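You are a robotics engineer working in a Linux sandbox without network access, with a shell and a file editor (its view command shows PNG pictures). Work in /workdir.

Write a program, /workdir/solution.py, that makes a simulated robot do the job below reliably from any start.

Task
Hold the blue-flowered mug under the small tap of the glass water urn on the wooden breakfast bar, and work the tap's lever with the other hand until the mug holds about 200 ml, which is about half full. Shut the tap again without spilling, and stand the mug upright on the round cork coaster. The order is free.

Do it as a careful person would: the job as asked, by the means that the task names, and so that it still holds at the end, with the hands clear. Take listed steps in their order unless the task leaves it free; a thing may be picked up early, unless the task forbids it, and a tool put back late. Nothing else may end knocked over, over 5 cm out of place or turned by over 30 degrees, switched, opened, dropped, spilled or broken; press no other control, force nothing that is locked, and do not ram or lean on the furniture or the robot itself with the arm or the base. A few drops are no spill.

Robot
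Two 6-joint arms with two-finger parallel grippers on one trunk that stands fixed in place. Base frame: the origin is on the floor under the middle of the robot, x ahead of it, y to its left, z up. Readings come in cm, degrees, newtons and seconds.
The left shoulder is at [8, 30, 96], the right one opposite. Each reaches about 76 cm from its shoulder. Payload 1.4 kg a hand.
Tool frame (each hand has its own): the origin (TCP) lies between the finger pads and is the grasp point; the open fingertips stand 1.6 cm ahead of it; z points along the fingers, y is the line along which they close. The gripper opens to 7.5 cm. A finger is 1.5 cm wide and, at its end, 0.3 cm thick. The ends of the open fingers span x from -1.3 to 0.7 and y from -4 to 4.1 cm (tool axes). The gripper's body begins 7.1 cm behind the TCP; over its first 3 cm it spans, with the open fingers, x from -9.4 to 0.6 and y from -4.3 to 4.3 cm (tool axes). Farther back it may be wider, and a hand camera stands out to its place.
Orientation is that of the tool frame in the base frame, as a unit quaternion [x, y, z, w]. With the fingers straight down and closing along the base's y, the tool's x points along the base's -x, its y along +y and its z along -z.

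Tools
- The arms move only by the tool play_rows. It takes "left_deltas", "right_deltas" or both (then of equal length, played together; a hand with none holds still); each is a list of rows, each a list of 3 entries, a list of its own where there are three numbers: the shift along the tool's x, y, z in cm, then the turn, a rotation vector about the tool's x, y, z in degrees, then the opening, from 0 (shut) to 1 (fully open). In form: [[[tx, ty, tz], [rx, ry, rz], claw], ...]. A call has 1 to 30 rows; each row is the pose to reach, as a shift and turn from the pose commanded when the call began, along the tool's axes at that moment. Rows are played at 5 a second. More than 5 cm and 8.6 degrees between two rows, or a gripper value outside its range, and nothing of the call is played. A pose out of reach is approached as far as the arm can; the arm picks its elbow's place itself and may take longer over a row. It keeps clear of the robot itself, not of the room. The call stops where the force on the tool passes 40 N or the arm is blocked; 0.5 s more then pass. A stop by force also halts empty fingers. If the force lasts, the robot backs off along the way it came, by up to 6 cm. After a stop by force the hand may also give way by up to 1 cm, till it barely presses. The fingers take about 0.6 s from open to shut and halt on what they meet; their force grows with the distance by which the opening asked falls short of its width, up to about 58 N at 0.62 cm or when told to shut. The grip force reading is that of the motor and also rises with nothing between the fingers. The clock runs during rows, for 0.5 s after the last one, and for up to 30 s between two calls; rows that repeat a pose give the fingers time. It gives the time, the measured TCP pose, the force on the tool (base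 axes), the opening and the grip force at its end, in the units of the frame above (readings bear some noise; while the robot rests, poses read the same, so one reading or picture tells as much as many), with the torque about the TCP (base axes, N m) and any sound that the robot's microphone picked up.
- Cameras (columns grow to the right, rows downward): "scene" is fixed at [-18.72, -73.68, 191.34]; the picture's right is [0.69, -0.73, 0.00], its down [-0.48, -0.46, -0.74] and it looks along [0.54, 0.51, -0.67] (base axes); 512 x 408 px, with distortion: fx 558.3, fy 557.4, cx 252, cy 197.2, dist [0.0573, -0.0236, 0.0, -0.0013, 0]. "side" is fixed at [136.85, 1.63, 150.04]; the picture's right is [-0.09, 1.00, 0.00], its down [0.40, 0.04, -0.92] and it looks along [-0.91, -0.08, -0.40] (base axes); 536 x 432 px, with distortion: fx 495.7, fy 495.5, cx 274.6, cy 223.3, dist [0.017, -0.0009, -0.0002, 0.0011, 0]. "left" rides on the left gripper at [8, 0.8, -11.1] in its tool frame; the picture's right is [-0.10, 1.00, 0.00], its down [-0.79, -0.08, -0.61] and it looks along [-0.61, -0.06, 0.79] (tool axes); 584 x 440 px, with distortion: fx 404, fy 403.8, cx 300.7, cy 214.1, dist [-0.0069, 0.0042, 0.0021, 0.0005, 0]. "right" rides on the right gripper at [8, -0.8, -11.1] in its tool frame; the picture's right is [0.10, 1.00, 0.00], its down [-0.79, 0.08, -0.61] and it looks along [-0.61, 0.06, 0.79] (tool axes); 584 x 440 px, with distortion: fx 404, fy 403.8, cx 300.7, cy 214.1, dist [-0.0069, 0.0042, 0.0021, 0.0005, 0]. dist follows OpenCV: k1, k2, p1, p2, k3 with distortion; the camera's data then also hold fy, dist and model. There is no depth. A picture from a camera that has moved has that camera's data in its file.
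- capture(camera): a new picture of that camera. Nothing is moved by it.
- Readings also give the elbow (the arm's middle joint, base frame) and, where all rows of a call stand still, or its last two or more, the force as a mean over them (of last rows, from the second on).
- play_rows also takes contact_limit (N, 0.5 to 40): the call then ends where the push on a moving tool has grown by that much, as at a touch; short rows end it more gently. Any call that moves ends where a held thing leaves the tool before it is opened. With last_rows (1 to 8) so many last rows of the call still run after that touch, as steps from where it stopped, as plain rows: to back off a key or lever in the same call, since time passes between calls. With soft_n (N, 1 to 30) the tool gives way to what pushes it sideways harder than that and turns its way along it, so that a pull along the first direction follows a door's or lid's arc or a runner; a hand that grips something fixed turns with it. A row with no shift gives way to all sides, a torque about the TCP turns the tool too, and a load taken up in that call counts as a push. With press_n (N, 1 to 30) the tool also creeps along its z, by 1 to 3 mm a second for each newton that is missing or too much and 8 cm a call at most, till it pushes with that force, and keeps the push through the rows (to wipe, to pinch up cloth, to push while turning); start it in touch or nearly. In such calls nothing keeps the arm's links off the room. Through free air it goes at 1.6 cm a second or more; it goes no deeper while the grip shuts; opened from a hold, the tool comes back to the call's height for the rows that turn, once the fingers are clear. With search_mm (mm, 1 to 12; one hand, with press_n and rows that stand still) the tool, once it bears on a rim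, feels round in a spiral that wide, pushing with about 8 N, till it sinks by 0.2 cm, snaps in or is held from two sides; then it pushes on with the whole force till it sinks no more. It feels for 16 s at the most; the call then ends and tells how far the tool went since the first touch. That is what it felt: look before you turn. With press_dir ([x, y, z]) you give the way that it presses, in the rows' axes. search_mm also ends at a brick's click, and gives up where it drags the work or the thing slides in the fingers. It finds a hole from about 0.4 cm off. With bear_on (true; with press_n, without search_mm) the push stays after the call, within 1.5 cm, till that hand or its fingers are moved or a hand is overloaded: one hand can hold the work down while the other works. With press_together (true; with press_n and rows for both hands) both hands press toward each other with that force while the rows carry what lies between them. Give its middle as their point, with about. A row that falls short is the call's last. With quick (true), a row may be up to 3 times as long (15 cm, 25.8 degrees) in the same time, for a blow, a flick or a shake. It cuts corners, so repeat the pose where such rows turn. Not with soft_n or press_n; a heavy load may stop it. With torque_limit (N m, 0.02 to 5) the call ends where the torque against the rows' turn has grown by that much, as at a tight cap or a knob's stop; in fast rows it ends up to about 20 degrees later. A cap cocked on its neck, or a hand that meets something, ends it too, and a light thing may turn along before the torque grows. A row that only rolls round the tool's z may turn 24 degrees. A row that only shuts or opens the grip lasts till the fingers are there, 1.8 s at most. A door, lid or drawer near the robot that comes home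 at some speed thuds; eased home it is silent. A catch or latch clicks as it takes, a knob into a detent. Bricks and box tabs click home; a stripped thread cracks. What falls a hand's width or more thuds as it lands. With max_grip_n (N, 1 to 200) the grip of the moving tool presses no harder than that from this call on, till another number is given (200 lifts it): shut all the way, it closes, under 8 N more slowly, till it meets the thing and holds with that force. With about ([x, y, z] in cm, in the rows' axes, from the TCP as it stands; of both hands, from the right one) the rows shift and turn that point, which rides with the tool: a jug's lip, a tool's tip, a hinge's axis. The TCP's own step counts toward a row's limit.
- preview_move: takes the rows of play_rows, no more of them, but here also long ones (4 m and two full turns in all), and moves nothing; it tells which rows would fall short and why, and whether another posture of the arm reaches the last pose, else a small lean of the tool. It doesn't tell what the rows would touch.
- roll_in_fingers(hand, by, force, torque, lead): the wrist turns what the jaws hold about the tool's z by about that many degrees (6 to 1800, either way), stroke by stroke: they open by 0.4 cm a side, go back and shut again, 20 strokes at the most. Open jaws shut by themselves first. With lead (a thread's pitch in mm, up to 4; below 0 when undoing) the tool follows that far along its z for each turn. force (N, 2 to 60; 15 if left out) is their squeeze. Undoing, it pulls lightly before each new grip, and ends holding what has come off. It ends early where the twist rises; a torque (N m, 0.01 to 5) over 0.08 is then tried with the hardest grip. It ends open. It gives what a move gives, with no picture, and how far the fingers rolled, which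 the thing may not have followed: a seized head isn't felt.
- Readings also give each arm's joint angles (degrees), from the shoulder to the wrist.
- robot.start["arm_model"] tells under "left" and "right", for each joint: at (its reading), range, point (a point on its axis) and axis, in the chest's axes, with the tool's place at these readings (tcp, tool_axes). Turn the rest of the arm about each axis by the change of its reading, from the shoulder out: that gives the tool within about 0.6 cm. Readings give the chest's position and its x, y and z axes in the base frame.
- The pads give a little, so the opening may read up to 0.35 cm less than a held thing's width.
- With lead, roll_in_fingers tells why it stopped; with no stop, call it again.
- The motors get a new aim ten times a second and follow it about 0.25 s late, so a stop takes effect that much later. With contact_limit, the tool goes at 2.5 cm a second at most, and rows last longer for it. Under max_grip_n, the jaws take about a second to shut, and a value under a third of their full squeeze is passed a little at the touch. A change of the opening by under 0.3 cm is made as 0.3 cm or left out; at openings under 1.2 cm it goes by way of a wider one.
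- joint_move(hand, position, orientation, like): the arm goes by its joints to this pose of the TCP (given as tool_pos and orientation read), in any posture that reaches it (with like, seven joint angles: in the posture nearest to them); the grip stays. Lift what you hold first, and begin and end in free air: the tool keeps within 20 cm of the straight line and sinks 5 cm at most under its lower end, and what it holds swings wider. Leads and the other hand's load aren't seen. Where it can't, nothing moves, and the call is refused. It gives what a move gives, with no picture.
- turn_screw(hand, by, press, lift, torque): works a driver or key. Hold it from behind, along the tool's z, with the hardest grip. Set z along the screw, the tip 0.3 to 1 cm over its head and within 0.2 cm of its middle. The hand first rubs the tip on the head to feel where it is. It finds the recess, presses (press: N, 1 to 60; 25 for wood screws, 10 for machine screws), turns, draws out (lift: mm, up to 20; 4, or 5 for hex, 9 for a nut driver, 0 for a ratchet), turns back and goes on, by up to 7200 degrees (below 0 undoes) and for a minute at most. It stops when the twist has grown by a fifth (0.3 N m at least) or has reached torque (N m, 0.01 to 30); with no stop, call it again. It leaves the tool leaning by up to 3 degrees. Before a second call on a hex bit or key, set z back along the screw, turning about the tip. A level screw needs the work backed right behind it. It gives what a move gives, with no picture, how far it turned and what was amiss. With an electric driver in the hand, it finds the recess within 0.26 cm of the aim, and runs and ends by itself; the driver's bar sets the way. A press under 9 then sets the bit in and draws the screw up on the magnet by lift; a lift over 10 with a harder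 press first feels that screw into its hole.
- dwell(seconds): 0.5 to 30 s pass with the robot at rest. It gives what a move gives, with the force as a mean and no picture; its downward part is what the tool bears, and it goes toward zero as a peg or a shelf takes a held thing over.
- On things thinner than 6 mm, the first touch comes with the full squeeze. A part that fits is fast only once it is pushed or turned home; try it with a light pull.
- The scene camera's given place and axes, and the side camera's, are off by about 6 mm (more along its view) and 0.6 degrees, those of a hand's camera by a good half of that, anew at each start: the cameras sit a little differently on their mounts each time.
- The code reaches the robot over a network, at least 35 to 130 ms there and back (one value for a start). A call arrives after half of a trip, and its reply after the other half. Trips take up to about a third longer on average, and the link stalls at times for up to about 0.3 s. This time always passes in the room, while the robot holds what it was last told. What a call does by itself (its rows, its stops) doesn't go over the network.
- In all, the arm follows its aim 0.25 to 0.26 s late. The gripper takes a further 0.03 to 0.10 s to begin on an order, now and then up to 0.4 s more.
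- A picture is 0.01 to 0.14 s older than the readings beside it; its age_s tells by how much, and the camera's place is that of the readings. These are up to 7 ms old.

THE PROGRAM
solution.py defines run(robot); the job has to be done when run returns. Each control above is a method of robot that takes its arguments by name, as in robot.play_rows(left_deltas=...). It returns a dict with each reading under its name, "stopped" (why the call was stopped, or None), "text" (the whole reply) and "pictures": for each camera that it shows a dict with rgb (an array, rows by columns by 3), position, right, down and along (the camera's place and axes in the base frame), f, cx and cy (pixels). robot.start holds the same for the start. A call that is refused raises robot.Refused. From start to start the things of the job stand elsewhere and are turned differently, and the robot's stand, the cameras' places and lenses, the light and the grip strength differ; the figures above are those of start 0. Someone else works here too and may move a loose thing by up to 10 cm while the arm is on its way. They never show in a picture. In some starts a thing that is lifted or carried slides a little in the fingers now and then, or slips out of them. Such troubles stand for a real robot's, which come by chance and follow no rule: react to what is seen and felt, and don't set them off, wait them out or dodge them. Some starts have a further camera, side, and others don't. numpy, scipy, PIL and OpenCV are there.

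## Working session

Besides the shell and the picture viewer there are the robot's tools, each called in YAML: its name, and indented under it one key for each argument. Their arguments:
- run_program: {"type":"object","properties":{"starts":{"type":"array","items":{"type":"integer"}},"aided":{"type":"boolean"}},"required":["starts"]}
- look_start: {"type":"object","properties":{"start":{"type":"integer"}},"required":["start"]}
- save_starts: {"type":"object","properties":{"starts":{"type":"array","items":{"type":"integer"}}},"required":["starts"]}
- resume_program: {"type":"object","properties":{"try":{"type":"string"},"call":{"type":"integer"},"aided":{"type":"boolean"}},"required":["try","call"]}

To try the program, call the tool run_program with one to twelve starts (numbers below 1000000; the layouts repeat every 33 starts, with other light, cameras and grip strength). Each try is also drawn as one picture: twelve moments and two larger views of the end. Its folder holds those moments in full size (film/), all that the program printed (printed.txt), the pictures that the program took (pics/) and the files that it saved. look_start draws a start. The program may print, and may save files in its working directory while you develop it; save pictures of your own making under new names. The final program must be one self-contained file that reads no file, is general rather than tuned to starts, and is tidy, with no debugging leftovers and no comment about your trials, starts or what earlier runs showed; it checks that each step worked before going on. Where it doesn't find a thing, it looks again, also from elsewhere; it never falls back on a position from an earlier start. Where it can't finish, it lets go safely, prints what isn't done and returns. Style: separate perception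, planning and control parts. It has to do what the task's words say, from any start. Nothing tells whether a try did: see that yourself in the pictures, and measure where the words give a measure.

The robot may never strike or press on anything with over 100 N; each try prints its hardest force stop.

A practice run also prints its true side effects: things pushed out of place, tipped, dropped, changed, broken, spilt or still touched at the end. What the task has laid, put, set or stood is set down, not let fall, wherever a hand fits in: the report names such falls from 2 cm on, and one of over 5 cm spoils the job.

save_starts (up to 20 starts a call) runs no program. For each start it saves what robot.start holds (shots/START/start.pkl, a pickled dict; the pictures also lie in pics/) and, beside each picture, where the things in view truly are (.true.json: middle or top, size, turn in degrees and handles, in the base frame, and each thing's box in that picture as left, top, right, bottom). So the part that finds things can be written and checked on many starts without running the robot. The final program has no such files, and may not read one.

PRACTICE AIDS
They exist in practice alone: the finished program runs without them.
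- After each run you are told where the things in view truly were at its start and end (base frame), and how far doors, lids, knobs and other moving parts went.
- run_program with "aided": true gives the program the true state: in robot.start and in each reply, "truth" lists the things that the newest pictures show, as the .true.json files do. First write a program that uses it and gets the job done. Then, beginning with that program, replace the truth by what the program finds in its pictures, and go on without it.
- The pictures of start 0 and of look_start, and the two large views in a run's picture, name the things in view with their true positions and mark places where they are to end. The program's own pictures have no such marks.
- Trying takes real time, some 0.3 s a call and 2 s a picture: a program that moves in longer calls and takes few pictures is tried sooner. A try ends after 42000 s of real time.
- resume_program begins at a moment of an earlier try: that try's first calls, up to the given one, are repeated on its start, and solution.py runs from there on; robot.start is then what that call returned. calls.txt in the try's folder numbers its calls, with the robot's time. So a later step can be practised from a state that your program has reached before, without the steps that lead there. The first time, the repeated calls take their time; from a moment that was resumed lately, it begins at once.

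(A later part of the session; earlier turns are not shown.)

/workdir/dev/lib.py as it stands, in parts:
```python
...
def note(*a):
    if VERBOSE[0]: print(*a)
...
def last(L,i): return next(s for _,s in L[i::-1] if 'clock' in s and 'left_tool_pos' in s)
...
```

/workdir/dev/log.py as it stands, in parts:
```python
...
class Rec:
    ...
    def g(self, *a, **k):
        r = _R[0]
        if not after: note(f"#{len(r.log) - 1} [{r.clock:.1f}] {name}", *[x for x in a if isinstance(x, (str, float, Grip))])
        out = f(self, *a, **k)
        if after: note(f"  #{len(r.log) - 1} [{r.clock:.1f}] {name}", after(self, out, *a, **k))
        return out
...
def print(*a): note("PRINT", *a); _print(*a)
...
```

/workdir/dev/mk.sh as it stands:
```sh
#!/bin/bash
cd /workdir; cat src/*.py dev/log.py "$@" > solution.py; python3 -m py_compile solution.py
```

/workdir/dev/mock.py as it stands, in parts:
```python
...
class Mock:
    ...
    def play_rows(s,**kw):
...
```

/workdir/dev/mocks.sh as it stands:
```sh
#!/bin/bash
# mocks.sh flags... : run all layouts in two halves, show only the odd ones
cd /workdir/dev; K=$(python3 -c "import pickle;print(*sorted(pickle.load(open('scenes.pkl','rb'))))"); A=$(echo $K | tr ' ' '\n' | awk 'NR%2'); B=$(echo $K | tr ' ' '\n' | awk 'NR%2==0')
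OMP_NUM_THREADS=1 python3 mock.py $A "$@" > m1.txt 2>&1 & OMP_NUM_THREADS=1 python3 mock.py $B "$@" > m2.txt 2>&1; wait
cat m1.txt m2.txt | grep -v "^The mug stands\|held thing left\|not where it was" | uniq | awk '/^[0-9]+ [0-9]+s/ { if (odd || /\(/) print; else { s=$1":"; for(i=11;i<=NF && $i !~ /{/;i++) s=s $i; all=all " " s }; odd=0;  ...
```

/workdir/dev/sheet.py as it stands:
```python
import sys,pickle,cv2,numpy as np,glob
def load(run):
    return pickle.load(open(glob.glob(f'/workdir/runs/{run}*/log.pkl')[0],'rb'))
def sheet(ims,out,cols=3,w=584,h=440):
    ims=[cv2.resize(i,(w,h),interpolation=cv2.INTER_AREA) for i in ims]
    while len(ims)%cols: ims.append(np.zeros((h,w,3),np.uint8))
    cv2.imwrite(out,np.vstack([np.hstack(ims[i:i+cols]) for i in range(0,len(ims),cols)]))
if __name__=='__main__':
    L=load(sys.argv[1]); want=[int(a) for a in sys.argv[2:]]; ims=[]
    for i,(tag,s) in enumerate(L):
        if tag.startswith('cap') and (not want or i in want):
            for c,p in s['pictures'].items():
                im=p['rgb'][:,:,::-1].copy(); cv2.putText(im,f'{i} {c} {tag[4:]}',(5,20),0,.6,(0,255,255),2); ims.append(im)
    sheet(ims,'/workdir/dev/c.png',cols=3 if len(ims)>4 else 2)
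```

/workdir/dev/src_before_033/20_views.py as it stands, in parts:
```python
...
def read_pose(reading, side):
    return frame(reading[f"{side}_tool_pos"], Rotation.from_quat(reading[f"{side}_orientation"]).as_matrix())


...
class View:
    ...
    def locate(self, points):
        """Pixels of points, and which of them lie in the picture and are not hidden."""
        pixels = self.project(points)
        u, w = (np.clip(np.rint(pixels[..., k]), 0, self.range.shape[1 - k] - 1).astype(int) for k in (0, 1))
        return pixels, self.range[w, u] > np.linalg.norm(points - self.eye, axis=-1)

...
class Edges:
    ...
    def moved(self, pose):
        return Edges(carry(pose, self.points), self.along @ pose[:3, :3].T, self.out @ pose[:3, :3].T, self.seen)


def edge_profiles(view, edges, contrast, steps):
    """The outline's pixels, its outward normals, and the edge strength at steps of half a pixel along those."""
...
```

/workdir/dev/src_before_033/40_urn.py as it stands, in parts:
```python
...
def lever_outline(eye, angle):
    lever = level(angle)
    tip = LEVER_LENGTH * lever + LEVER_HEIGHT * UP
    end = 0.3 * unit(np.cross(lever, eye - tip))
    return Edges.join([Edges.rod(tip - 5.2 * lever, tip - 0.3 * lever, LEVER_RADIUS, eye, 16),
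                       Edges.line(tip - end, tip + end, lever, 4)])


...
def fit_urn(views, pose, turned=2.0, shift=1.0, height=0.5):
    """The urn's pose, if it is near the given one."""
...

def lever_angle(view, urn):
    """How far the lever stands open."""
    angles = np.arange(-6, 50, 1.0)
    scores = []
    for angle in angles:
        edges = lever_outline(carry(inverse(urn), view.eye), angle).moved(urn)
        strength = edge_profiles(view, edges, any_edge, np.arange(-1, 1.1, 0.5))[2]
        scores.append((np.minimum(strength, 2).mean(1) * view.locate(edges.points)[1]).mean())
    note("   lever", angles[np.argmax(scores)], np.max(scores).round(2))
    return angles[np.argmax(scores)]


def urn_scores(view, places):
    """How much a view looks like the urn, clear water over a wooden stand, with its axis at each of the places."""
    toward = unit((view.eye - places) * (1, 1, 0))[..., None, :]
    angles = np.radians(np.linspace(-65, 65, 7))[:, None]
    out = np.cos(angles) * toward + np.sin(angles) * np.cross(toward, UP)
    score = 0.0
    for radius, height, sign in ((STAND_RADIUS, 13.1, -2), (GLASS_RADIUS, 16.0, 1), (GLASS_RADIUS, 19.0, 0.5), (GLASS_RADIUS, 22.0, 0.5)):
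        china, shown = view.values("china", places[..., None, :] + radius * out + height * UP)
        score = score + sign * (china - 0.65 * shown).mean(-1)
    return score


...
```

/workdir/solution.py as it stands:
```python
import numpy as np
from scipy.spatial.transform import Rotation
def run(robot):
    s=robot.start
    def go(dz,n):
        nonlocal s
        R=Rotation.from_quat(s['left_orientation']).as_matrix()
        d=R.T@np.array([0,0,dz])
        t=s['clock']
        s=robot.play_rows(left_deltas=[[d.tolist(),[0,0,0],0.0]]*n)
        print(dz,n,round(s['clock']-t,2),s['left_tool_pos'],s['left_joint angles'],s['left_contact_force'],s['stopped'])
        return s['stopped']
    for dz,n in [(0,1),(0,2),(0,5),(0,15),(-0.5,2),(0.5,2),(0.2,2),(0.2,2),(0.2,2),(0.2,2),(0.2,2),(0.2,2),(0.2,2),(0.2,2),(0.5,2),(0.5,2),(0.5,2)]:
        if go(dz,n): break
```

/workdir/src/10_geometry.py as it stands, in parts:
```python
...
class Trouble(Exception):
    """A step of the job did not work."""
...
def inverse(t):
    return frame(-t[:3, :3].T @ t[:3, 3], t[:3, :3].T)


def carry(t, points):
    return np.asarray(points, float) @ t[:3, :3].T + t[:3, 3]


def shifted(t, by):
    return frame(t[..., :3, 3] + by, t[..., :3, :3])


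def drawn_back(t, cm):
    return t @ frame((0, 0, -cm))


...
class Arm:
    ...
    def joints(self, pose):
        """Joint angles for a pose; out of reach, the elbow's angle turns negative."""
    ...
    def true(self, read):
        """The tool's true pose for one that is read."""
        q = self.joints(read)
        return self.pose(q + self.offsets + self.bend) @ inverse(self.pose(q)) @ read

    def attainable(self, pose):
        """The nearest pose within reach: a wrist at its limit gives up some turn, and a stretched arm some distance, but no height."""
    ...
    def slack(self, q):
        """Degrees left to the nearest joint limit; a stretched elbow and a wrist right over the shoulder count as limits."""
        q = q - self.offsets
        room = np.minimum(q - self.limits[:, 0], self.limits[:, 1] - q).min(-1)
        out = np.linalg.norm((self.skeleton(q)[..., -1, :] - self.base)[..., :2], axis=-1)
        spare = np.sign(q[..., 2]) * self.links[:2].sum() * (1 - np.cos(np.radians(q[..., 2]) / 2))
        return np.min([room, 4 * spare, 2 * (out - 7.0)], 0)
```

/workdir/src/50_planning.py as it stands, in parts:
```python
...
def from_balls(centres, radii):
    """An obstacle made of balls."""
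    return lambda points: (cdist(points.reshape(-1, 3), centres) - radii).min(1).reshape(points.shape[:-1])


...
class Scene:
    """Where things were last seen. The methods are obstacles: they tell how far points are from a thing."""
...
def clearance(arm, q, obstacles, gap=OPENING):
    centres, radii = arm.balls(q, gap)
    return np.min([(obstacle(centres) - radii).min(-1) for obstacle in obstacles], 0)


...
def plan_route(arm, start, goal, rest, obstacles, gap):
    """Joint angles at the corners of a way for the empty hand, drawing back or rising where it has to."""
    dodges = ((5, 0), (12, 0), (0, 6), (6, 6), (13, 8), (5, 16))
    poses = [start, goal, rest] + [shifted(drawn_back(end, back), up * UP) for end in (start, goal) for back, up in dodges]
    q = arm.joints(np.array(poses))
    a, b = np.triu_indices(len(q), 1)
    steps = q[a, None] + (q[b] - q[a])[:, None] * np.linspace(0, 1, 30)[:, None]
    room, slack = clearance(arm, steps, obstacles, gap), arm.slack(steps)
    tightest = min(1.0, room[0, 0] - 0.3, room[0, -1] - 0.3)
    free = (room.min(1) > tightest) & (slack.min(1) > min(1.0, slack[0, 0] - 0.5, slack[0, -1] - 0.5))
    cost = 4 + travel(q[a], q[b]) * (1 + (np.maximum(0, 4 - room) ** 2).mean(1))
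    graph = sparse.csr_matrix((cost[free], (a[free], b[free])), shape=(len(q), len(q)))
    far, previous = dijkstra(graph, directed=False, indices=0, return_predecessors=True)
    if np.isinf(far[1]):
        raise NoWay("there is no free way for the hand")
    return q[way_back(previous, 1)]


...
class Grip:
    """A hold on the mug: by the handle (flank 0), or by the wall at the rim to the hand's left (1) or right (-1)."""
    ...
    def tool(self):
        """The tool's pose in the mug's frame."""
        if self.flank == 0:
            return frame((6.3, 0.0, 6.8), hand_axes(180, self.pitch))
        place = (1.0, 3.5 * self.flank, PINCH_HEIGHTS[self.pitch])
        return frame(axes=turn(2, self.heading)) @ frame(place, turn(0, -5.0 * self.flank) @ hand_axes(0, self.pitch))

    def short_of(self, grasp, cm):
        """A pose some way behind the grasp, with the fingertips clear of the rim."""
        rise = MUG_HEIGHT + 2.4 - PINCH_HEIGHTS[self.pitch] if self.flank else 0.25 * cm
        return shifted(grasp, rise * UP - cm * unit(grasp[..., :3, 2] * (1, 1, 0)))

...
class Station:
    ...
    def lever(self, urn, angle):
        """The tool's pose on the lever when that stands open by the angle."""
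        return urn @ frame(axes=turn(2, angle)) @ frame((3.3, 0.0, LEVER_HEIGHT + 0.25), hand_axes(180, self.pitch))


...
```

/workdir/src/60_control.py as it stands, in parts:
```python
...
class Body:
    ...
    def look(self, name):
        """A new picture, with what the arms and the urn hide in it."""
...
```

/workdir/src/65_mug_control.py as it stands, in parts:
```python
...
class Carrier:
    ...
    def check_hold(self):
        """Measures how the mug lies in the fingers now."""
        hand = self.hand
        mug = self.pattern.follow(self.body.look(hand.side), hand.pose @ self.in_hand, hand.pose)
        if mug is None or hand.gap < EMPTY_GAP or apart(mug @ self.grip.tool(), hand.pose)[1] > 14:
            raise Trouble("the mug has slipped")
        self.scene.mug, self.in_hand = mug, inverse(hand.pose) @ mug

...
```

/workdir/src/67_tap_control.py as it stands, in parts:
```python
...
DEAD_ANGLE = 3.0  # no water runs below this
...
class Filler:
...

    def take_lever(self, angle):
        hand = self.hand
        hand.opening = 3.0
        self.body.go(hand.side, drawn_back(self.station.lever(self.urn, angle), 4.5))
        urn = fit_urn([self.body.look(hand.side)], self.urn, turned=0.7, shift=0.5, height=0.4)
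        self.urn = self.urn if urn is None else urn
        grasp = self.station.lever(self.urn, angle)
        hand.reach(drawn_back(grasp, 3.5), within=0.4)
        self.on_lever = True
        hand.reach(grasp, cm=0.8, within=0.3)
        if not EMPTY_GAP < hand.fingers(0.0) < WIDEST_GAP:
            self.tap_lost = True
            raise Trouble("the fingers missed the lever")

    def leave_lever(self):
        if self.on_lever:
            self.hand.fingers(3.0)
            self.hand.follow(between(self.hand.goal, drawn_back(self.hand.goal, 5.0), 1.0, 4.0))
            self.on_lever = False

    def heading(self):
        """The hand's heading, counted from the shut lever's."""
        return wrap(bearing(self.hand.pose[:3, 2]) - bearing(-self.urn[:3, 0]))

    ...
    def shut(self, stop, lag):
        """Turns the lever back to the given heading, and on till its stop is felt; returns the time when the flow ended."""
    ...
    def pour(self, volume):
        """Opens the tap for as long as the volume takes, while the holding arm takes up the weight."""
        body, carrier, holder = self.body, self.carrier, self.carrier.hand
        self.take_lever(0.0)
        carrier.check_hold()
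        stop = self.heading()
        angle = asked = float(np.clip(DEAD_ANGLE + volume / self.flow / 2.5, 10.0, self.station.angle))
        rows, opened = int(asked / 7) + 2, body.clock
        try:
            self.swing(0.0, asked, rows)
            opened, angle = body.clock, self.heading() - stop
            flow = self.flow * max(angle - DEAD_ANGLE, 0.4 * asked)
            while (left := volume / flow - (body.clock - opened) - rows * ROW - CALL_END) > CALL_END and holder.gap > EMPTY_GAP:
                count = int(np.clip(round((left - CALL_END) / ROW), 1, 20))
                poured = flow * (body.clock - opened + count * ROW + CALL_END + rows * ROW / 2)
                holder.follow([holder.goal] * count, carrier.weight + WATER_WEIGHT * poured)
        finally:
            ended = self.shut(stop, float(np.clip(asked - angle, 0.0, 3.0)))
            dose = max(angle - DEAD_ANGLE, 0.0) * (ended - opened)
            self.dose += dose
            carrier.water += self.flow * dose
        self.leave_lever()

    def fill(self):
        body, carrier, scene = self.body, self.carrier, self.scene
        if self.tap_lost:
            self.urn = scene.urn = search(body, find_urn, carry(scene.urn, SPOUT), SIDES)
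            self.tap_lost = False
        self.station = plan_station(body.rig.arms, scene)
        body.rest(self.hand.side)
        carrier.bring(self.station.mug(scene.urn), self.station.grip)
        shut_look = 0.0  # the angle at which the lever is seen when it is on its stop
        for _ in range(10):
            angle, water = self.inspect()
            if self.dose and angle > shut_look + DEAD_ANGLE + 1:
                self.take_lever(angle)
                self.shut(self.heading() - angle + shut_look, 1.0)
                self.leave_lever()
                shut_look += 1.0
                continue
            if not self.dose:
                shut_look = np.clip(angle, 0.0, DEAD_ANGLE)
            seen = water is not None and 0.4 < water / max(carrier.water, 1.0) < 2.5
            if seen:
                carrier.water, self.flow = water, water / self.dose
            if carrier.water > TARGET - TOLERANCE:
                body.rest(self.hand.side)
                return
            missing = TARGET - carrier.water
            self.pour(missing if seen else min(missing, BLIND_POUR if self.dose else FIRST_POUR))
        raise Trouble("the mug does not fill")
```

```bash
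cd /workdir; python3 - <<'E'
import sys; sys.path.insert(0,'dev')
exec(open('/workdir/dev/lib.py').read())
L=load('033_start173'); print(L[225][1]['_kw'], L[224][1]['_kw'])
rows=L[225][1]['_kw']['left_deltas']
open('/workdir/solution.py','w').write('''import numpy as np
from scipy.spatial.transform import Rotation
ROWS=%r
def run(robot):
    s=robot.start
    def go(rows):
        nonlocal s
        t=s['clock']
        s=robot.play_rows(left_deltas=rows)
        print(np.round(rows[-1][:2],2).tolist(),len(rows),round(s['clock']-t,2),s['left_tool_pos'],s['left_joint angles'],s['left_contact_force'],s['stopped'])
        return s['stopped']
    t,r,_=ROWS[-1]
    for k in (0.5,0.7,0.85,1.0,1.15,1.3,1.6,2.0):
        a,b=k*np.array(t),k*np.array(r)
        if go([[a.tolist(),b.tolist(),0.0]]*2): break
        R=Rotation.from_rotvec(b,degrees=True).inv()
        if go([[(-R.apply(a)).tolist(),(-b).tolist(),0.0]]*2): break
'''%rows)
E
```

```text
{'left_deltas': [[[-1.7709053544547118, -0.12750813985928033, -1.0666667750613499], [-0.9027733402719987, -0.8461194769825673, -0.124920000903552], 0.0], [[-1.7709053544547118, -0.12750813985928033, -1.0666667750613499], [-0.9027733402720017, -0.8461194769825673, -0.12492000090355229], 0.0]]} {'left_deltas': [[[0.9230999077676785, 0.0882166548590817, 0.29412647164923555], [0.3599849524720357, 0.34237545056396845, 0.282473301884775], 0.0], [[0.9230999077676785, 0.0882166548590817, 0.29412647164923555], [0.3599849524720357, 0.34237545056396845, 0.282473301884775], 0.0]]}
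```

resume_program:
  try: "033_start173"
  call: 224

```text
start 173: the program ran to its end; ended at 366 s after 11 calls; force stops 0; side effects: mug is still touched; picture: runs/035_start173/film.png
truly, at the start (base frame, cm): floral mug middle [56.7, -32.7, 100.0], turned -33.0 degrees; cork coaster middle [75.3, 12.9, 95.3], turned -63.0 degrees; water filter urn tap middle [60.4, -7.4, 113.1], turned to 0.0 degrees (shut 0.0, open 80.0)
truly, at the end (base frame, cm): floral mug middle [74.1, 14.0, 100.9], turned 163.0 degrees; cork coaster middle [75.3, 12.9, 95.3], turned -63.0 degrees; water filter urn tap middle [60.4, -7.4, 113.1], turned to -0.0 degrees (shut 0.0, open 80.0); water filter urn middle [68.6, -15.6, 107.5], turned -135.0 degrees
truly, parts that move: water filter urn tap turns from 0 (shut) to 80 (open) degrees: 0 at the start, 0 to 0 on the way, -0 at the end
[[-0.89, -0.06, -0.53], [-0.45, -0.42, -0.06]] 2 1.0 [70.57, 15.03, 105.13] [11.5, 45.4, 0.0, 49.9, 16.9, 83.0, -2.6] [-2.1, -0.3, -5.3] None
[[0.89, 0.06, 0.53], [0.45, 0.42, 0.06]] 2 0.9 [70.6, 15.05, 105.08] [11.4, 45.5, 0.0, 49.9, 16.8, 82.7, -2.8] [-4.6, 0.3, -6.2] None
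[[-1.24, -0.09, -0.75], [-0.63, -0.59, -0.09]] 2 1.0 [70.58, 15.11, 105.13] [11.5, 45.4, 0.0, 49.8, 16.9, 83.3, -2.7] [4.8, 0.0, -3.4] None
[[1.25, 0.08, 0.73], [0.63, 0.59, 0.09]] 2 1.0 [70.69, 15.08, 105.03] [11.4, 45.5, 0.0, 50.2, 16.1, 83.0, -2.7] [8.6, -1.3, 0.3] None
[[-1.51, -0.11, -0.91], [-0.77, -0.72, -0.11]] 2 1.0 [70.45, 15.1, 104.79] [11.6, 45.4, 0.0, 50.2, 17.3, 83.5, -2.6] [8.4, -1.6, -3.4] None
[[1.52, 0.1, 0.89], [0.77, 0.72, 0.11]] 2 0.9 [70.61, 15.11, 104.64] [11.4, 45.5, 0.0, 50.7, 16.2, 82.9, -2.7] [-6.7, 1.9, -7.4] None
[[-1.77, -0.13, -1.07], [-0.9, -0.85, -0.12]] 2 1.0 [70.36, 15.16, 104.6] [11.5, 45.3, 0.0, 50.5, 17.4, 83.6, -2.5] [7.2, -0.3, -6.2] None
[[1.79, 0.11, 1.04], [0.9, 0.85, 0.12]] 2 0.9 [70.53, 15.12, 104.7] [11.3, 45.4, 0.0, 50.6, 16.6, 82.7, -2.8] [0.7, -0.7, -3.7] None
[[-2.04, -0.15, -1.23], [-1.04, -0.97, -0.14]] 2 1.0 [70.28, 15.18, 105.06] [11.7, 44.9, 0.0, 50.5, 17.5, 84.0, -2.6] [13.5, -1.4, -2.5] None
[[2.06, 0.13, 1.19], [1.04, 0.97, 0.14]] 2 1.0 [70.56, 15.19, 105.41] [11.2, 45.0, 0.0, 50.2, 16.6, 82.5, -2.8] [-9.7, 0.9, -7.0] None
[[-2.3, -0.17, -1.39], [-1.17, -1.1, -0.16]] 2 1.5 [69.6, 15.48, 103.73] [11.5, 45.0, 0.0, 50.6, 20.5, 83.8, -2.6] [-1.5, 0.5, -0.4] stopped in row 2 (left hand): the arm was blocked; the commanded pose is now the measured one
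```

```bash
cd /workdir; python3 - <<'E'
p='src/40_urn.py'; s=open(p).read()
old=s[s.index('def lever_angle'):s.index('def urn_scores')]
new='''def lever_angle(view, urn):
    """How far the lever stands open; 0 unless it is seen there clearly better than on its stop."""
    def score(angle):
        edges = lever_outline(carry(inverse(urn), view.eye), angle).moved(urn)
        strength = edge_profiles(view, edges, any_edge, np.arange(-1, 1.1, 0.5))[2]
        return (np.minimum(strength, 2).mean(1) * view.locate(edges.points)[1]).mean()

    angle = max(range(3, 50), key=score)
    note("   lever", angle, score(angle).round(2), max(map(score, range(-2, 3))).round(2))
    return angle if score(angle) > max(map(score, range(-2, 3))) + 0.2 else 0


'''
s=s.replace(old,new); open(p,'w').write(s)
p='src/67_tap_control.py'; s=open(p).read()
s=s.replace('''    def take_lever(self, angle):
        hand = self.hand
        hand.opening = 3.0
        self.body.go(hand.side, drawn_back(self.station.lever(self.urn, angle), 4.5))
        urn = fit_urn([self.body.look(hand.side)], self.urn, turned=0.7, shift=0.5, height=0.4)
        self.urn = self.urn if urn is None else urn
        grasp''','''    def take_lever(self, angle):
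        """Grips the lever, which has been seen open by the angle; returns the hand's heading at which it is shut."""
        hand = self.hand
        hand.opening = 3.0
        self.body.go(hand.side, drawn_back(self.station.lever(self.urn, angle), 4.5))
        view = self.body.look(hand.side)
        urn = fit_urn([view], self.urn, turned=0.7, shift=0.5, height=0.4)
        self.urn = self.urn if urn is None else urn
        if angle:
            angle = lever_angle(view, self.urn)
            self.body.go(hand.side, drawn_back(self.station.lever(self.urn, angle), 4.5))
        grasp''')
s=s.replace('''            raise Trouble("the fingers missed the lever")
''','''            raise Trouble("the fingers missed the lever")
        return self.heading() - angle
''')
s=s.replace('''        self.take_lever(0.0)
        carrier.check_hold()
        stop = self.heading()
''','''        stop = self.take_lever(0)
        carrier.check_hold()
''')
s=s.replace('''        shut_look = 0.0  # the angle at which the lever is seen when it is on its stop
''','')
s=s.replace('''            if self.dose and angle > shut_look + DEAD_ANGLE + 1:
                self.take_lever(angle)
                self.shut(self.heading() - angle + shut_look, 1.0)
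                self.leave_lever()
                shut_look += 1.0
                continue
            if not self.dose:
                shut_look = np.clip(angle, 0.0, DEAD_ANGLE)
''','''            if self.dose and angle:
                self.shut(self.take_lever(angle), 1.0)
                self.leave_lever()
                continue
''')
open(p,'w').write(s)
E
sed -i 's/^lever_angle=.*/lever_angle=lambda v,u: M.angle*(M.angle>3)/' dev/mock.py; dev/mk.sh; grep -n "out of reach" -B14 -A3 runs/033_start153/out.txt | sed 's/  */ /g' | cut -c1-200 | head -50; cd dev; cat > t76.py <<'E'
exec(open('/workdir/dev/lib.py').read())
name='033_start153'; L=load(name); st=pickle.load(open(f'/workdir/runs/{name}/rig.pkl','rb')); rig=Rig(L[0][1]); rig.mounts=st['mounts']
for s in SIDES: rig.arms[s].offsets=st['off'][s]
m=[x for x in st['marks'] if x[0]>54][0]; mug,co,urn=m[3]; sc=Scene(Bar(st['bar']),urn,co,mug); arm=rig.arms['right']
start=arm.true(read_pose(last(L,54),'right')); g=Grip('right',65); goal=arm.attainable(g.short_of(mug@g.tool(),STAND_OFF))
ob=[sc.from_furniture,sc.from_tap,sc.from_mug,from_balls(*m[4]['left'])]
for p in (start,goal,RESTS['right']):
    q=arm.joints(p); print(p[:3,3],q,arm.slack(q),[clearance(arm,q,[o],4.4).round(1) for o in ob])
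for a,b in ((start,RESTS['right']),(RESTS['right'],goal),(start,goal)):
    try: print(plan_route(arm,a,b,RESTS['right'],ob,4.4))
    except NoWay: print('none')
print(arm.limits)
E
python3 t76.py
```

```text
293- #182 [305.4] check_hold [67.8 7.44 96.09] yaw 167 tilt 4.5 floor 94.05 in hand [ 0.94 -0.01 -0.78] [ 0.89 -8.69 -0.75]
294- #184 [307.6] look left TRUE mug [71.08 9.42 97.3 ] yaw 160.0 tilt 5 lever -0.0
295- pattern [ 0.12 0.56 -0.04 -0. -0.01 -0.06] 0.93 737
296- #184 [307.6] check_hold [70.94 9.63 96.4 ] yaw 159 tilt 0.5 floor 94.05 in hand [ 1.06 0.02 -0.79] [ 0.99 -9.25 -0.83]
297- #186 [309.6] reach left err [-0.04 -0.1 -0.17] 0.4 trim [ 0. -0.52 0.42 -0.77 0.09 -0.21]
298- #188 [315.2] look right TRUE mug [71.17 9.18 97. ] yaw 159.0 tilt 6 lever -0.0
299- fit_mug ['right'] [-0.33 1.9 0.78 0.66 1.1 ] 0.85 82 1.0 48.0
300- fit_coaster ['right'] [ 0.27 -0.24 0.09] 0.96 38
301- #188 [315.2] coaster_in [71.35 9.2 94.84] mug [71.06 9.29 96.21] TRUE [71.9, 9.4, 95.3]
302- #190 [321.1] look left TRUE mug [71.17 9.18 97. ] yaw 159.0 tilt 6 lever -0.0
303- pattern [-0.2 0.15 0. 0. -0. -0.01] 0.94 737
304- #190 [321.1] check_hold [71.04 9.34 96.15] yaw 159 tilt 0.0 floor 94.05 in hand [ 1.09 -0. -0.81] [ 0.88 -9.4 -0.66]
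305- #192 [323.1] reach left err [ 0.09 0.21 -0.01] 0.7 trim [ 0. 0.04 -0.04 -0.17 0.47 -0.21]
306-#192 [323.1] set_down
307:SOUND 195 ["left hand out of reach, approached as far as the arm can: row 1 (row 1: the arm can't take that pose from this posture; short by 0.0 cm and 3.0 degrees)"]
308:PRINT Could not stand it on the coaster this time, as a move ended early (left hand out of reach, approached as far as the arm can).
309-#195 [328.6] set_down
310-#197 [334.6] find_mug_again
311- #199 [338.8] look left TRUE mug [72.14 9.12 95.7 ] yaw 157.0 tilt 0 lever -0.0
[ 44.43  -7.74 107.13] [ 46.31  34.62  35.48 100.06 -60.45  72.01] 4.296051402092658 [np.float64(10.8), np.float64(18.1), np.float64(2.8), np.float64(-1.9)]
[ 43.67 -29.75 104.06] [-20.1   19.18  67.35  95.85  64.97 -92.61] 8.51275427462383 [np.float64(8.1), np.float64(28.2), np.float64(5.8), np.float64(32.8)]
[ 31.5 -41.  110. ] [-33.06 -21.74  88.34  73.43  22.69 -24.72] 26.139534621150148 [np.float64(21.7), np.float64(43.7), np.float64(20.5), np.float64(39.4)]
[[ 46.31  34.62  35.48 100.06 -60.45  72.01]
 [-41.02 -13.06  53.14 102.89  27.65 -31.59]
 [-33.06 -21.74  88.34  73.43  22.69 -24.72]]
[[-33.06 -21.74  88.34  73.43  22.69 -24.72]
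 [-20.1   19.18  67.35  95.85  64.97 -92.61]]
[[ 46.31  34.62  35.48 100.06 -60.45  72.01]
 [-33.06 -21.74  88.34  73.43  22.69 -24.72]
 [-20.1   19.18  67.35  95.85  64.97 -92.61]]
[[-148.    148.  ]
 [ -87.99  118.01]
 [ -11.75  161.25]
 [ -74.26  101.74]
 [ -82.     82.  ]
 [-118.    118.  ]]
```

```bash
cd /workdir; head -c 1500 runs/023_start68/out.txt | head -20; grep -n STOP runs/023_start68/out.txt | head -3; head -5 runs/023_start68/calls.txt; echo; head -3 runs/030_start107/calls.txt; grep -h "Nothing is done" runs/*/printed.txt | sort | uniq -c; grep -l "Nothing is done" runs/*/printed.txt
```

```text
  #0 [0.0] __init__ None
  #4 [58.4] reach right err [-0.22  0.05  0.03] 0.3 trim [ 0.3  -1.    0.14  0.33 -0.43  0.11]
  #6 [61.8] reach right err [-0.06 -0.07  0.14] 0.2 trim [ 0.15 -0.74  0.14  0.33 -0.62  0.11]
at 61.8 [58.32, -33.43, 102.86] 4.42 0.0 [59.1, -29.1, 100.0] 133.0 0
  #7 [63.1] fingers right 0.0 gap 1.07 F [-0.8, 0.3, 0.2] off [0.2  0.03 0.22]
shut 63.1 [58.57, -33.32, 102.93] 1.07 59.5 [59.3, -29.3, 100.0] 131.0 1
lift 64.9 [58.58, -33.37, 104.49] 1.05 58.8 [59.3, -29.4, 101.4] 130.0 3
0 66.1 [57.5, -31.2, 104.4] 1.05 58.9 [58.2, -27.4, 101.2] 130.0 3
1 67.4 [56.56, -29.33, 104.83] 1.32 0.0 [57.7, -26.1, 100.3] 124.0 11
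2 68.6 [55.57, -27.4, 104.42] 0.68 58.9 [57.7, -23.9, 100.1] 119.0 7
3 69.9 [56.66, -29.48, 104.62] 0.68 59.0 [58.8, -25.9, 100.5] 118.0 8
4 71.1 [57.51, -31.47, 104.53] 0.68 58.9 [59.6, -27.9, 100.4] 118.0 7
5 72.3 [58.46, -33.47, 104.48] 0.68 58.9 [60.6, -29.9, 100.4] 118.0 7
down 75.7 [58.61, -33.44, 104.04] 0.68 58.8 [60.9, -29.9, 100.1] 118.0 8
  #17 [77.0] fingers right 4.4 gap 4.38 F [-2.5, -1.0, -0.6] off [ 0.13 -0.18  1.25]
open 77.0 [58.5, -33.53, 103.95] 4.38 0.1 [61.4, -30.5, 100.0] 114.0 0
away 78.6 [58.38, -33.53, 107.84] 4.38 0.0 [61.4, -30.5, 100.0] 114.0 0
STOP 20 stopped in row 8 (right hand): the arm was blocked (hand on something outside); the commanded pose is now the measured one
Traceback (most recent call last):
  File "solution.py", line 1738, in run
18:STOP 20 stopped in row 8 (right hand): the arm was blocked (hand on something outside); the commanded pose is now the measured one
1 4.1 s play_rows
2 6.8 s play_rows
3 6.9 s capture
4 7.1 s capture
5 9.3 s play_rows

1 4.1 s play_rows
2 6.7 s play_rows
3 6.8 s capture
```

```bash
cd /workdir; python3 - <<'E'
p='src/50_planning.py'; s=open(p).read()
old=s[s.index("    dodges = ((5, 0)"):s.index("    q = arm.joints(np.array(poses))")]
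new='''    ends, dodges = [start, goal, rest], ((5, 0), (12, 0), (0, 6), (6, 6), (13, 8), (5, 16))
    poses = ends + [shifted(drawn_back(end, back), up * UP) for end in ends for back, up in dodges]
'''
s=s.replace(old,new); open(p,'w').write(s)
E
cat > dev/final.sh <<'E'
#!/bin/bash
cd /workdir; cat src/*.py | grep -v '^ *note(' > solution.py; python3 -m py_compile solution.py; grep -c "note" solution.py; wc solution.py; awk 'length>135' solution.py | wc -l
E
chmod +x dev/final.sh; dev/final.sh; python3 -m pyflakes solution.py 2>&1 | head; awk 'length>130 {print FNR": "length}' solution.py | tr '\n' ' '; python3 - <<'E'
import ast,re
src=open('/workdir/solution.py').read(); t=ast.parse(src)
names=set()
for n in ast.walk(t):
    if isinstance(n,(ast.FunctionDef,ast.ClassDef)): names.add(n.name)
    if isinstance(n,ast.Name) and isinstance(n.ctx,ast.Store): names.add(n.id)
    if isinstance(n,ast.Attribute) and isinstance(n.ctx,ast.Store): names.add(n.attr)
    if isinstance(n,ast.arg): names.add(n.arg)
print([n for n in names if len(re.findall(r'\b'+n+r'\b',src))<2])
E
for f in "" -s -t; do echo "== $f"; dev/mocks.sh $f 2>&1 | grep -v "water \(19\|20\). off 0.0" | tail -12 | cut -c1-200;  awk '/^[0-9]+ [0-9]+s/{n++; if ($8>=190 && $8<=210 && $10<1) ok++} END{print ok, n}' dev/m1.txt dev/m2.txt; done
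```

```text
0
 1814 10613 87418 solution.py
1
python3.13: No module named pyflakes
202: 135 705: 133 898: 138 1010: 131 1097: 133 1253: 132 1490: 131 1662: 133 ['run']
== 
 0:rRlH 2:rHlH 4:rHlH 6:rHlH 8:rRrHlH 10:rRlRrHlH 12:rRrRlH 14:rHlH 16:rRrRlH 18:rRlHrHlH 20:rHlH 22:lH 27:rRrHlH 1:rRlH 3:rHlH 5:rRlH 7:rHlH 9:rRrHlH 11:rRrHlH 13:lH 15:rRrHlH 17:rRlH 19:rRrHlH 21:rR
28 28
== -s
 0:rRrRlH 4:rHlHlH 10:rRlRrHrHlH 12:rRrRlH 16:rRrRrRlH 20:rHlH 22:lHlH 1:rRlH 5:rRlHlH 7:rHrHlH 9:rRrHlHlH 15:rRrHlH 17:rRrRlH 21:rRlHrHlH 23:rRrHlH
28 28
== -t
 4:rHlHlRlH 10:rRlRrHrHlH 12:rRrRlHlH 20:rHlHlH 5:rRlHlH 7:rHlHlH 15:rRrHlHlH 23:rRrHlHlH
28 28
```

```bash
cd /workdir; dev/mk.sh
```

```text
(no output)
```

run_program:
  starts: [198,200,210,213,214,216,218,220,222,223,224,230]
  aided: true

```text
start 198: the program ran to its end; ended at 258 s after 152 calls; force stops 0; side effects: none; picture: runs/036_start198/film.png
truly, at the start (base frame, cm): floral mug middle [62.4, -31.7, 100.0], turned 22.0 degrees; cork coaster middle [69.8, 10.4, 95.3], turned -142.0 degrees; water filter urn tap middle [57.9, -13.4, 113.1], turned to 0.0 degrees (shut 0.0, open 80.0)
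truly, at the end (base frame, cm): floral mug middle [67.6, 11.4, 100.7], turned 141.0 degrees; cork coaster middle [69.9, 10.4, 95.3], turned -142.0 degrees; water filter urn tap middle [57.9, -13.3, 113.1], turned to -0.0 degrees (shut 0.0, open 80.0)
truly, parts that move: water filter urn tap turns from 0 (shut) to 80 (open) degrees: 0 at the start, 0 to 35.1 on the way, -0 at the end
Could not fill the mug this time, as the mug is not where it was.
The mug stands on the coaster with about 201 ml of water.

start 200: the program ran to its end; ended at 222 s after 134 calls; force stops 0; side effects: none; picture: runs/036_start200/film.png
truly, at the start (base frame, cm): floral mug middle [59.1, -29.1, 100.0], turned 133.0 degrees; cork coaster middle [60.2, 8.3, 95.3], turned -79.0 degrees; water filter urn tap middle [53.8, -9.0, 113.1], turned to 0.0 degrees (shut 0.0, open 80.0)
truly, at the end (base frame, cm): floral mug middle [59.3, 9.9, 100.7], turned 107.0 degrees; cork coaster middle [60.2, 8.3, 95.3], turned -79.0 degrees; water filter urn tap middle [53.8, -8.8, 113.1], turned to -0.0 degrees (shut 0.0, open 80.0)
truly, parts that move: water filter urn tap turns from 0 (shut) to 80 (open) degrees: 0 at the start, 0 to 34.4 on the way, -0 at the end
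The mug stands on the coaster with about 197 ml of water.

start 210: the program ran to its end; ended at 261 s after 159 calls; force stops 0; side effects: none; picture: runs/036_start210/film.png
truly, at the start (base frame, cm): floral mug middle [66.3, -41.5, 100.0], turned -30.0 degrees; cork coaster middle [63.7, -1.5, 95.3], turned -82.0 degrees; water filter urn tap middle [54.6, -19.0, 113.1], turned to 0.0 degrees (shut 0.0, open 80.0); water filter urn middle [66.2, -19.0, 107.5], turned -90.0 degrees
truly, at the end (base frame, cm): floral mug middle [62.0, 0.2, 100.7], turned 119.0 degrees; cork coaster middle [63.7, -1.5, 95.3], turned -82.0 degrees; water filter urn tap middle [54.6, -18.9, 113.1], turned to 0.0 degrees (shut 0.0, open 80.0); water filter urn middle [66.2, -19.0, 107.5], turned -91.0 degrees
truly, parts that move: water filter urn tap turns from 0 (shut) to 80 (open) degrees: 0 at the start, 0 to 34.9 on the way, 0 at the end
The mug stands on the coaster with about 201 ml of water.

start 213: the program ran to its end; ended at 262 s after 159 calls; force stops 0; side effects: none; picture: runs/036_start213/film.png
truly, at the start (base frame, cm): floral mug middle [54.6, -19.8, 100.0], turned -97.0 degrees; cork coaster middle [68.7, 19.9, 95.3], turned 99.0 degrees
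truly, at the end (base frame, cm): floral mug middle [66.4, 20.9, 100.7], turned 139.0 degrees; cork coaster middle [68.7, 19.9, 95.3], turned 99.0 degrees
truly, parts that move: water filter urn tap turns from 0 (shut) to 80 (open) degrees: 0 at the start, 0 to 34.1 on the way, -0 at the end
The mug stands on the coaster with about 201 ml of water.

start 214: the program ran to its end; ended at 317 s after 193 calls; force stops 0; side effects: none; picture: runs/036_start214/film.png
truly, at the start (base frame, cm): floral mug middle [51.9, -15.2, 100.0], turned -4.0 degrees; cork coaster middle [54.0, 19.7, 95.3], turned 61.0 degrees; water filter urn tap middle [48.1, 1.0, 113.1], turned to 0.0 degrees (shut 0.0, open 80.0)
truly, at the end (base frame, cm): floral mug middle [52.4, 21.1, 100.7], turned 119.0 degrees; cork coaster middle [54.0, 19.7, 95.3], turned 61.0 degrees; water filter urn tap middle [48.1, 1.2, 113.1], turned to 0.0 degrees (shut 0.0, open 80.0)
truly, parts that move: water filter urn tap turns from 0 (shut) to 80 (open) degrees: 0 at the start, 0 to 34.8 on the way, 0 at the end
Could not fill the mug this time, as the mug has slipped.
The mug stands on the coaster with about 197 ml of water.

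start 216: the program ran to its end; ended at 375 s after 228 calls; force stops 0; side effects: none; picture: runs/036_start216/film.png
truly, at the start (base frame, cm): floral mug middle [53.0, -27.2, 100.0], turned -2.0 degrees; cork coaster middle [70.9, 17.1, 95.3], turned -36.0 degrees; water filter urn tap middle [58.4, -0.4, 113.1], turned to 0.0 degrees (shut 0.0, open 80.0)
truly, at the end (base frame, cm): floral mug middle [68.3, 17.7, 100.7], turned 151.0 degrees; cork coaster middle [70.9, 17.1, 95.3], turned -36.0 degrees
truly, parts that move: water filter urn tap turns from 0 (shut) to 80 (open) degrees: 0 at the start, 0 to 35.2 on the way, -0 at the end
Could not fill the mug this time, as the mug has slipped.
Could not fill the mug this time, as the mug has slipped.
The mug stands on the coaster with about 199 ml of water.

start 218: the program ran to its end; ended at 210 s after 127 calls; force stops 0; side effects: none; picture: runs/036_start218/film.png
truly, at the start (base frame, cm): floral mug middle [59.0, -23.0, 100.0], turned -149.0 degrees; cork coaster middle [52.6, 14.6, 95.3], turned -23.0 degrees; water filter urn tap middle [51.7, -4.0, 113.1], turned to 0.0 degrees (shut 0.0, open 80.0)
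truly, at the end (base frame, cm): floral mug middle [50.8, 16.5, 100.7], turned 122.0 degrees; cork coaster middle [52.6, 14.6, 95.3], turned -23.0 degrees; water filter urn tap middle [51.6, -3.5, 113.1], turned to -0.0 degrees (shut 0.0, open 80.0)
truly, parts that move: water filter urn tap turns from 0 (shut) to 80 (open) degrees: 0 at the start, 0 to 34.2 on the way, -0 at the end
The mug stands on the coaster with about 208 ml of water.

start 220: the program ran to its end; ended at 325 s after 190 calls; force stops 0; side effects: none; picture: runs/036_start220/film.png
truly, at the start (base frame, cm): floral mug middle [59.9, -14.3, 100.0], turned 167.0 degrees; cork coaster middle [53.3, 23.7, 95.3], turned 8.0 degrees; water filter urn tap middle [54.6, 6.0, 113.1], turned to 0.0 degrees (shut 0.0, open 80.0)
truly, at the end (base frame, cm): floral mug middle [51.7, 24.7, 100.7], turned 121.0 degrees; cork coaster middle [53.0, 23.5, 95.3], turned 7.0 degrees; water filter urn tap middle [54.6, 6.1, 113.1], turned to -0.0 degrees (shut 0.0, open 80.0)
truly, parts that move: water filter urn tap turns from 0 (shut) to 80 (open) degrees: 0 at the start, 0 to 34.7 on the way, -0 at the end
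Could not fill the mug this time, as the mug is not seen under the tap.
The mug stands on the coaster with about 205 ml of water.

start 222: the program ran to its end; ended at 221 s after 128 calls; force stops 0; side effects: none; picture: runs/036_start222/film.png
truly, at the start (base frame, cm): floral mug middle [62.0, -21.4, 100.0], turned 166.0 degrees; cork coaster middle [71.8, 22.4, 95.3], turned -94.0 degrees; water filter urn tap middle [60.9, 1.0, 113.1], turned to 0.0 degrees (shut 0.0, open 80.0)
truly, at the end (base frame, cm): floral mug middle [69.9, 23.3, 100.7], turned 141.0 degrees; cork coaster middle [71.8, 22.3, 95.3], turned -94.0 degrees
truly, parts that move: water filter urn tap turns from 0 (shut) to 80 (open) degrees: 0 at the start, 0 to 34.3 on the way, -0 at the end
The mug stands on the coaster with about 203 ml of water.

start 223: the program ran to its end; ended at 286 s after 171 calls; force stops 0; side effects: none; picture: runs/036_start223/film.png
truly, at the start (base frame, cm): floral mug middle [58.2, -19.1, 100.0], turned -26.0 degrees; cork coaster middle [53.2, 18.9, 95.3], turned 45.0 degrees; water filter urn tap middle [48.0, 1.0, 113.1], turned to 0.0 degrees (shut 0.0, open 80.0)
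truly, at the end (base frame, cm): floral mug middle [51.4, 20.5, 100.7], turned 122.0 degrees; cork coaster middle [53.2, 18.9, 95.3], turned 45.0 degrees; water filter urn tap middle [48.0, 1.4, 113.1], turned to -0.0 degrees (shut 0.0, open 80.0)
truly, parts that move: water filter urn tap turns from 0 (shut) to 80 (open) degrees: 0 at the start, 0 to 34.4 on the way, -0 at the end
Could not fill the mug this time, as the mug is not where it was.
The mug stands on the coaster with about 203 ml of water.

start 224: the program ran to its end; ended at 365 s after 209 calls; force stops 0; side effects: spilled 4 ml or g; picture: runs/036_start224/film.png
truly, at the start (base frame, cm): floral mug middle [55.7, -29.0, 100.0], turned 10.0 degrees; cork coaster middle [64.4, 14.9, 95.3], turned 100.0 degrees; water filter urn tap middle [57.9, -1.9, 113.1], turned to 0.0 degrees (shut 0.0, open 80.0)
truly, at the end (base frame, cm): floral mug middle [62.8, 16.1, 100.7], turned 128.0 degrees; cork coaster middle [64.4, 14.9, 95.3], turned 100.0 degrees
truly, parts that move: water filter urn tap turns from 0 (shut) to 80 (open) degrees: 0 at the start, 0 to 34.7 on the way, -0 at the end
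Could not fill the mug this time, as the mug has slipped.
Could not fill the mug this time, as the mug has slipped.
Could not fill the mug this time, as the mug has slipped.
Could not stand it on the coaster this time, as a move ended early (stopped in row 7 (left hand): the held thing left the tool; the commanded pose is now the measured one).
The mug stands on the coaster with about 199 ml of water.

start 230: the program ran to its end; ended at 219 s after 134 calls; force stops 0; side effects: none; picture: runs/036_start230/film.png
truly, at the start (base frame, cm): floral mug middle [64.7, -21.8, 100.0], turned 171.0 degrees; cork coaster middle [55.6, 20.4, 95.3], turned 38.0 degrees
truly, at the end (base frame, cm): floral mug middle [53.9, 21.7, 100.7], turned 124.0 degrees; cork coaster middle [55.6, 20.4, 95.3], turned 38.0 degrees
truly, parts that move: water filter urn tap turns from 0 (shut) to 80 (open) degrees: 0 at the start, 0 to 34.8 on the way, -0 at the end
The mug stands on the coaster with about 201 ml of water.
```

```bash
cd /workdir; grep -n "not seen" -B48 runs/036_start220/out.txt | grep -v "reach" | sed 's/  */ /g' | cut -c1-170; echo; grep -n "STOP" -B32 -A6 runs/036_start224/out.txt | sed 's/  */ /g' | cut -c1-190
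```

```text
72- #46 [71.8] look left TRUE mug [53.44 5.8 97.1 ] yaw 94.0 tilt 0 lever 0.0
73- pattern [-0.09 -0.34 -0.07 0. -0. -0.01] 0.93 920
74- #46 [71.8] check_hold [52.97 6.62 96.57] yaw 95 tilt 0.4 floor 94.70 in hand [ 0.32 -0.12 -0.99] [-0.83 -1.24 0.28]
76-#47 [73.0] inspect
77- #48 [73.0] look left TRUE mug [53.44 5.8 97.1 ] yaw 94.0 tilt 1 lever 0.0
78- pattern [ 0.08 0.56 -0.05 -0. 0.02 -0.01] 0.94 920
79- #48 [73.0] check_hold [52.94 6.66 96.49] yaw 94 tilt 1.0 floor 94.70 in hand [ 0.4 -0.12 -1.04] [-0.75 -1.8 0.23]
80- #50 [77.5] look right TRUE mug [53.44 5.8 97.1 ] yaw 94.0 tilt 1 lever 0.0
81- fit_urn ['right'] [ 0.56 0.33 -0.37 0.29] 0.74 111
82- fit_mug ['right'] [-1.05 -0.43 0.09 0.67 1.22] 0.96 82 1.0 46.0
83- lever 9 1.0 1.3
84- water [] lowest [1.75]
85- #50 [77.5] inspect (0, None) expected 0 dose 0 urn [55.39 6.84 95.04] yaw -180 tilt 0.0
86-#50 [77.5] pour 100.0
87-#50 [77.5] take_lever
88- #52 [84.1] look right TRUE mug [53.44 5.8 97.1 ] yaw 94.0 tilt 1 lever 0.0
89- fit_urn ['right'] [ 0.17 -0.14 0.34 -0.09] 0.63 85
92- #59 [92.8] fingers right 0.0 gap 0.78 F [-3.0, -2.8, 0.5] off [ 0.07 0.03 -0.24]
93- #60 [92.8] look left TRUE mug [53.44 5.8 97.1 ] yaw 94.0 tilt 1 lever 0.1
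94- pattern [ 0.08 0.61 -0.31 0. 0. -0.04] 0.94 920
95- #60 [92.8] check_hold [52.98 6.79 96.46] yaw 94 tilt 1.6 floor 94.70 in hand [ 0.52 -0.08 -1.09] [-0.43 -2.41 0.28]
96- #61 [95.0] swing 0.0 -> 35.0 got 34.6 T [0.02, 0.09, -0.25] F [4.8, 5.5, 2.0]
97-#63 [103.3] shut 0.059140734388677174 0.472060547622732
98- #64 [105.2] swing 34.7 -> -1.9 got -0.7 T [0.25, 0.03, 0.69] F [-6.0, -10.8, -3.8]
99- #65 [106.4] fingers right 3.0 gap 2.98 F [-2.1, -4.3, -0.7] off [-0.19 0.02 -0.18]
100-#66 [108.3] inspect
101- #67 [108.3] look left TRUE mug [53.34 7. 96.1 ] yaw 94.0 tilt 16 lever -0.0
102- pattern [ 0.91 9.35 0.03 0.14 -0.01 -0.03] 0.75 920
103- #67 [108.3] check_hold [52.69 8.27 95.41] yaw 94 tilt 11.0 floor 94.70 in hand [ 1.97 0.06 -2.04] [ -0.12 -11.76 -0.61]
105- #70 [115.6] look right TRUE mug [53.34 8. 97. ] yaw 94.0 tilt 20 lever -0.0
106- fit_urn ['right'] [-0.42 0.09 0.31 0.21] 0.76 87
107- fit_mug ['right'] [ 0.14 -0.7 -0.05 0.58 0.4 ] 0.34 70 1.0 42.0
108- #72 [117.1] look right TRUE mug [53.34 8. 97. ] yaw 94.0 tilt 20 lever -0.0
109- fit_urn ['right'] [-0.45 0.08 -0.03 0.06] 0.73 95
110- fit_mug ['right'] [ 0.18 -1.31 0.07 1.59 0.85] 0.39 70 0.9 40.0
111- #74 [119.1] look right TRUE mug [53.34 8.1 97. ] yaw 94.0 tilt 20 lever -0.0
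112- fit_urn ['right'] [ 0.24 -0.09 0.59 0.08] 0.64 80
113- fit_mug ['right'] [-0.04 -0.83 -0.49 0.5 0.46] 0.37 78 0.89 46.0
114- #76 [120.8] look right TRUE mug [53.34 8.1 97. ] yaw 94.0 tilt 20 lever -0.0
115- fit_urn ['right'] [ 0.65 -0.25 -0.29 -0.26] 0.74 73
116- fit_mug ['right'] [-0.48 -0.24 1.27 0.24 1.16] 0.39 78 0.96 48.0
117- #79 [129.7] look right TRUE mug [53.24 8.1 97. ] yaw 94.0 tilt 20 lever -0.0
118- fit_urn ['right'] [-0.57 -0.01 -0.06 0.17] 0.72 100
119- fit_mug ['right'] [-0.02 -0.49 0.65 -0.89 -1.01] 0.33 88 1.0 48.0
120:PRINT Could not fill the mug this time, as the mug is not seen under the tap.

226- fit_urn ['right'] [-0.02 0.04 0.03 0.03] 0.67 96
227- fit_mug ['right'] [-1.19 -0.07 -0.94 -0.38 0.82] 0.93 73 1.0 44.0
228- lever 8 0.87 1.27
229- water [(3.65, 0.15)] lowest [1.75]
230- #139 [237.7] inspect (0, 98.63494600626964) expected 98 dose 316 urn [58.64 -2.42 94.9 ] yaw 179 tilt 0.0
231-#139 [237.7] pour 101.36505399373036
232-#139 [237.7] take_lever
233- #141 [243.9] look right TRUE mug [57.05 -1.37 97. ] yaw 100.0 tilt 1 lever -0.0
234- fit_urn ['right'] [ 0.28 -0.21 -0.21 -0.13] 0.66 84
235- #142 [245.2] reach right err [ 0.03 0.28 -0.21] 0.5 trim [0. 0. 0. 0. 0. 0.]
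236- #144 [247.9] reach right err [-0.01 0.11 -0.09] 0.0 trim [ 0. 0.25 -0.59 0. -0.3 -0.28]
237- #145 [249.1] fingers right 0.0 gap 0.77 F [-4.6, -2.3, 0.5] off [ 0.03 0.04 -0.03]
238- #146 [249.1] look left TRUE mug [57.05 -1.37 97. ] yaw 100.0 tilt 1 lever 0.0
239- pattern [-0.08 0.32 -0.05 0.01 0. 0. ] 0.98 851
240- #146 [249.1] check_hold [55.3 -1.13 96.64] yaw 100 tilt 0.3 floor 94.82 in hand [ 0.53 -0.12 -0.59] [-0.31 -4.69 0.07]
241- #147 [251.1] swing 0.0 -> 35.0 got 34.8 T [0.2, -0.22, -0.18] F [-8.4, -1.9, -2.8]
242-#149 [259.1] shut -0.33467908739999075 0.0
243- #150 [261.0] swing 34.9 -> -1.8 got -1.1 T [0.03, 0.31, 0.65] F [-3.3, -6.9, 0.0]
244- #151 [262.2] fingers right 3.0 gap 2.98 F [-3.9, -5.7, -2.0] off [-0.13 0.21 0.03]
245-#152 [263.9] inspect
246- #153 [263.9] look left TRUE mug [56.95 -1.27 96.8 ] yaw 100.0 tilt 5 lever -0.0
247- pattern [ 0.01 5.29 -0.11 0.06 0. 0.01] 0.97 851
248- #153 [263.9] check_hold [55.08 -0.54 96.29] yaw 100 tilt 5.2 floor 94.82 in hand [ 1.25 -0.11 -1.15] [-0.21 -9.97 0.09]
249- #155 [269.7] look right TRUE mug [56.95 -1.27 96.8 ] yaw 100.0 tilt 5 lever -0.0
250- fit_urn ['right'] [-0.67 0.27 0.09 0.12] 0.68 86
251- fit_mug ['right'] [-1.72 -0.17 -0.84 -0.37 0.95] 0.95 76 1.0 43.0
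252- lever 5 0.84 1.23
253- water [(2.05, 0.05), (6.25, 0.21)] lowest [1.75]
254- #155 [269.7] inspect (0, 199.08064584086114) expected 198 dose 634 urn [58.58 -2.26 94.89] yaw 179 tilt 0.0
255-#156 [275.2] stand_on_coaster
256- legs 74 [('l', 65, 0, 180, [63.0, 14.0], 130)]
257-#156 [275.2] carry_along
258:STOP 157 stopped in row 7 (left hand): the held thing left the tool; the commanded pose is now the measured one
259-PRINT Could not stand it on the coaster this time, as a move ended early (stopped in row 7 (left hand): the held thing left the tool; the commanded pose is now the measured one).
260-#157 [277.8] set_down
261- #158 [279.1] fingers left 4.4 gap 4.44 F [2.4, 0.6, 1.2] off [-0.01 0. -0.04]
262-#161 [287.1] find_mug_again
263- #163 [291.8] look left TRUE mug [56.58 0.92 95. ] yaw 98.0 tilt 0 lever -0.0
264- #166 [300.9] look right TRUE mug [56.58 0.92 95. ] yaw 98.0 tilt 0 lever -0.0
```

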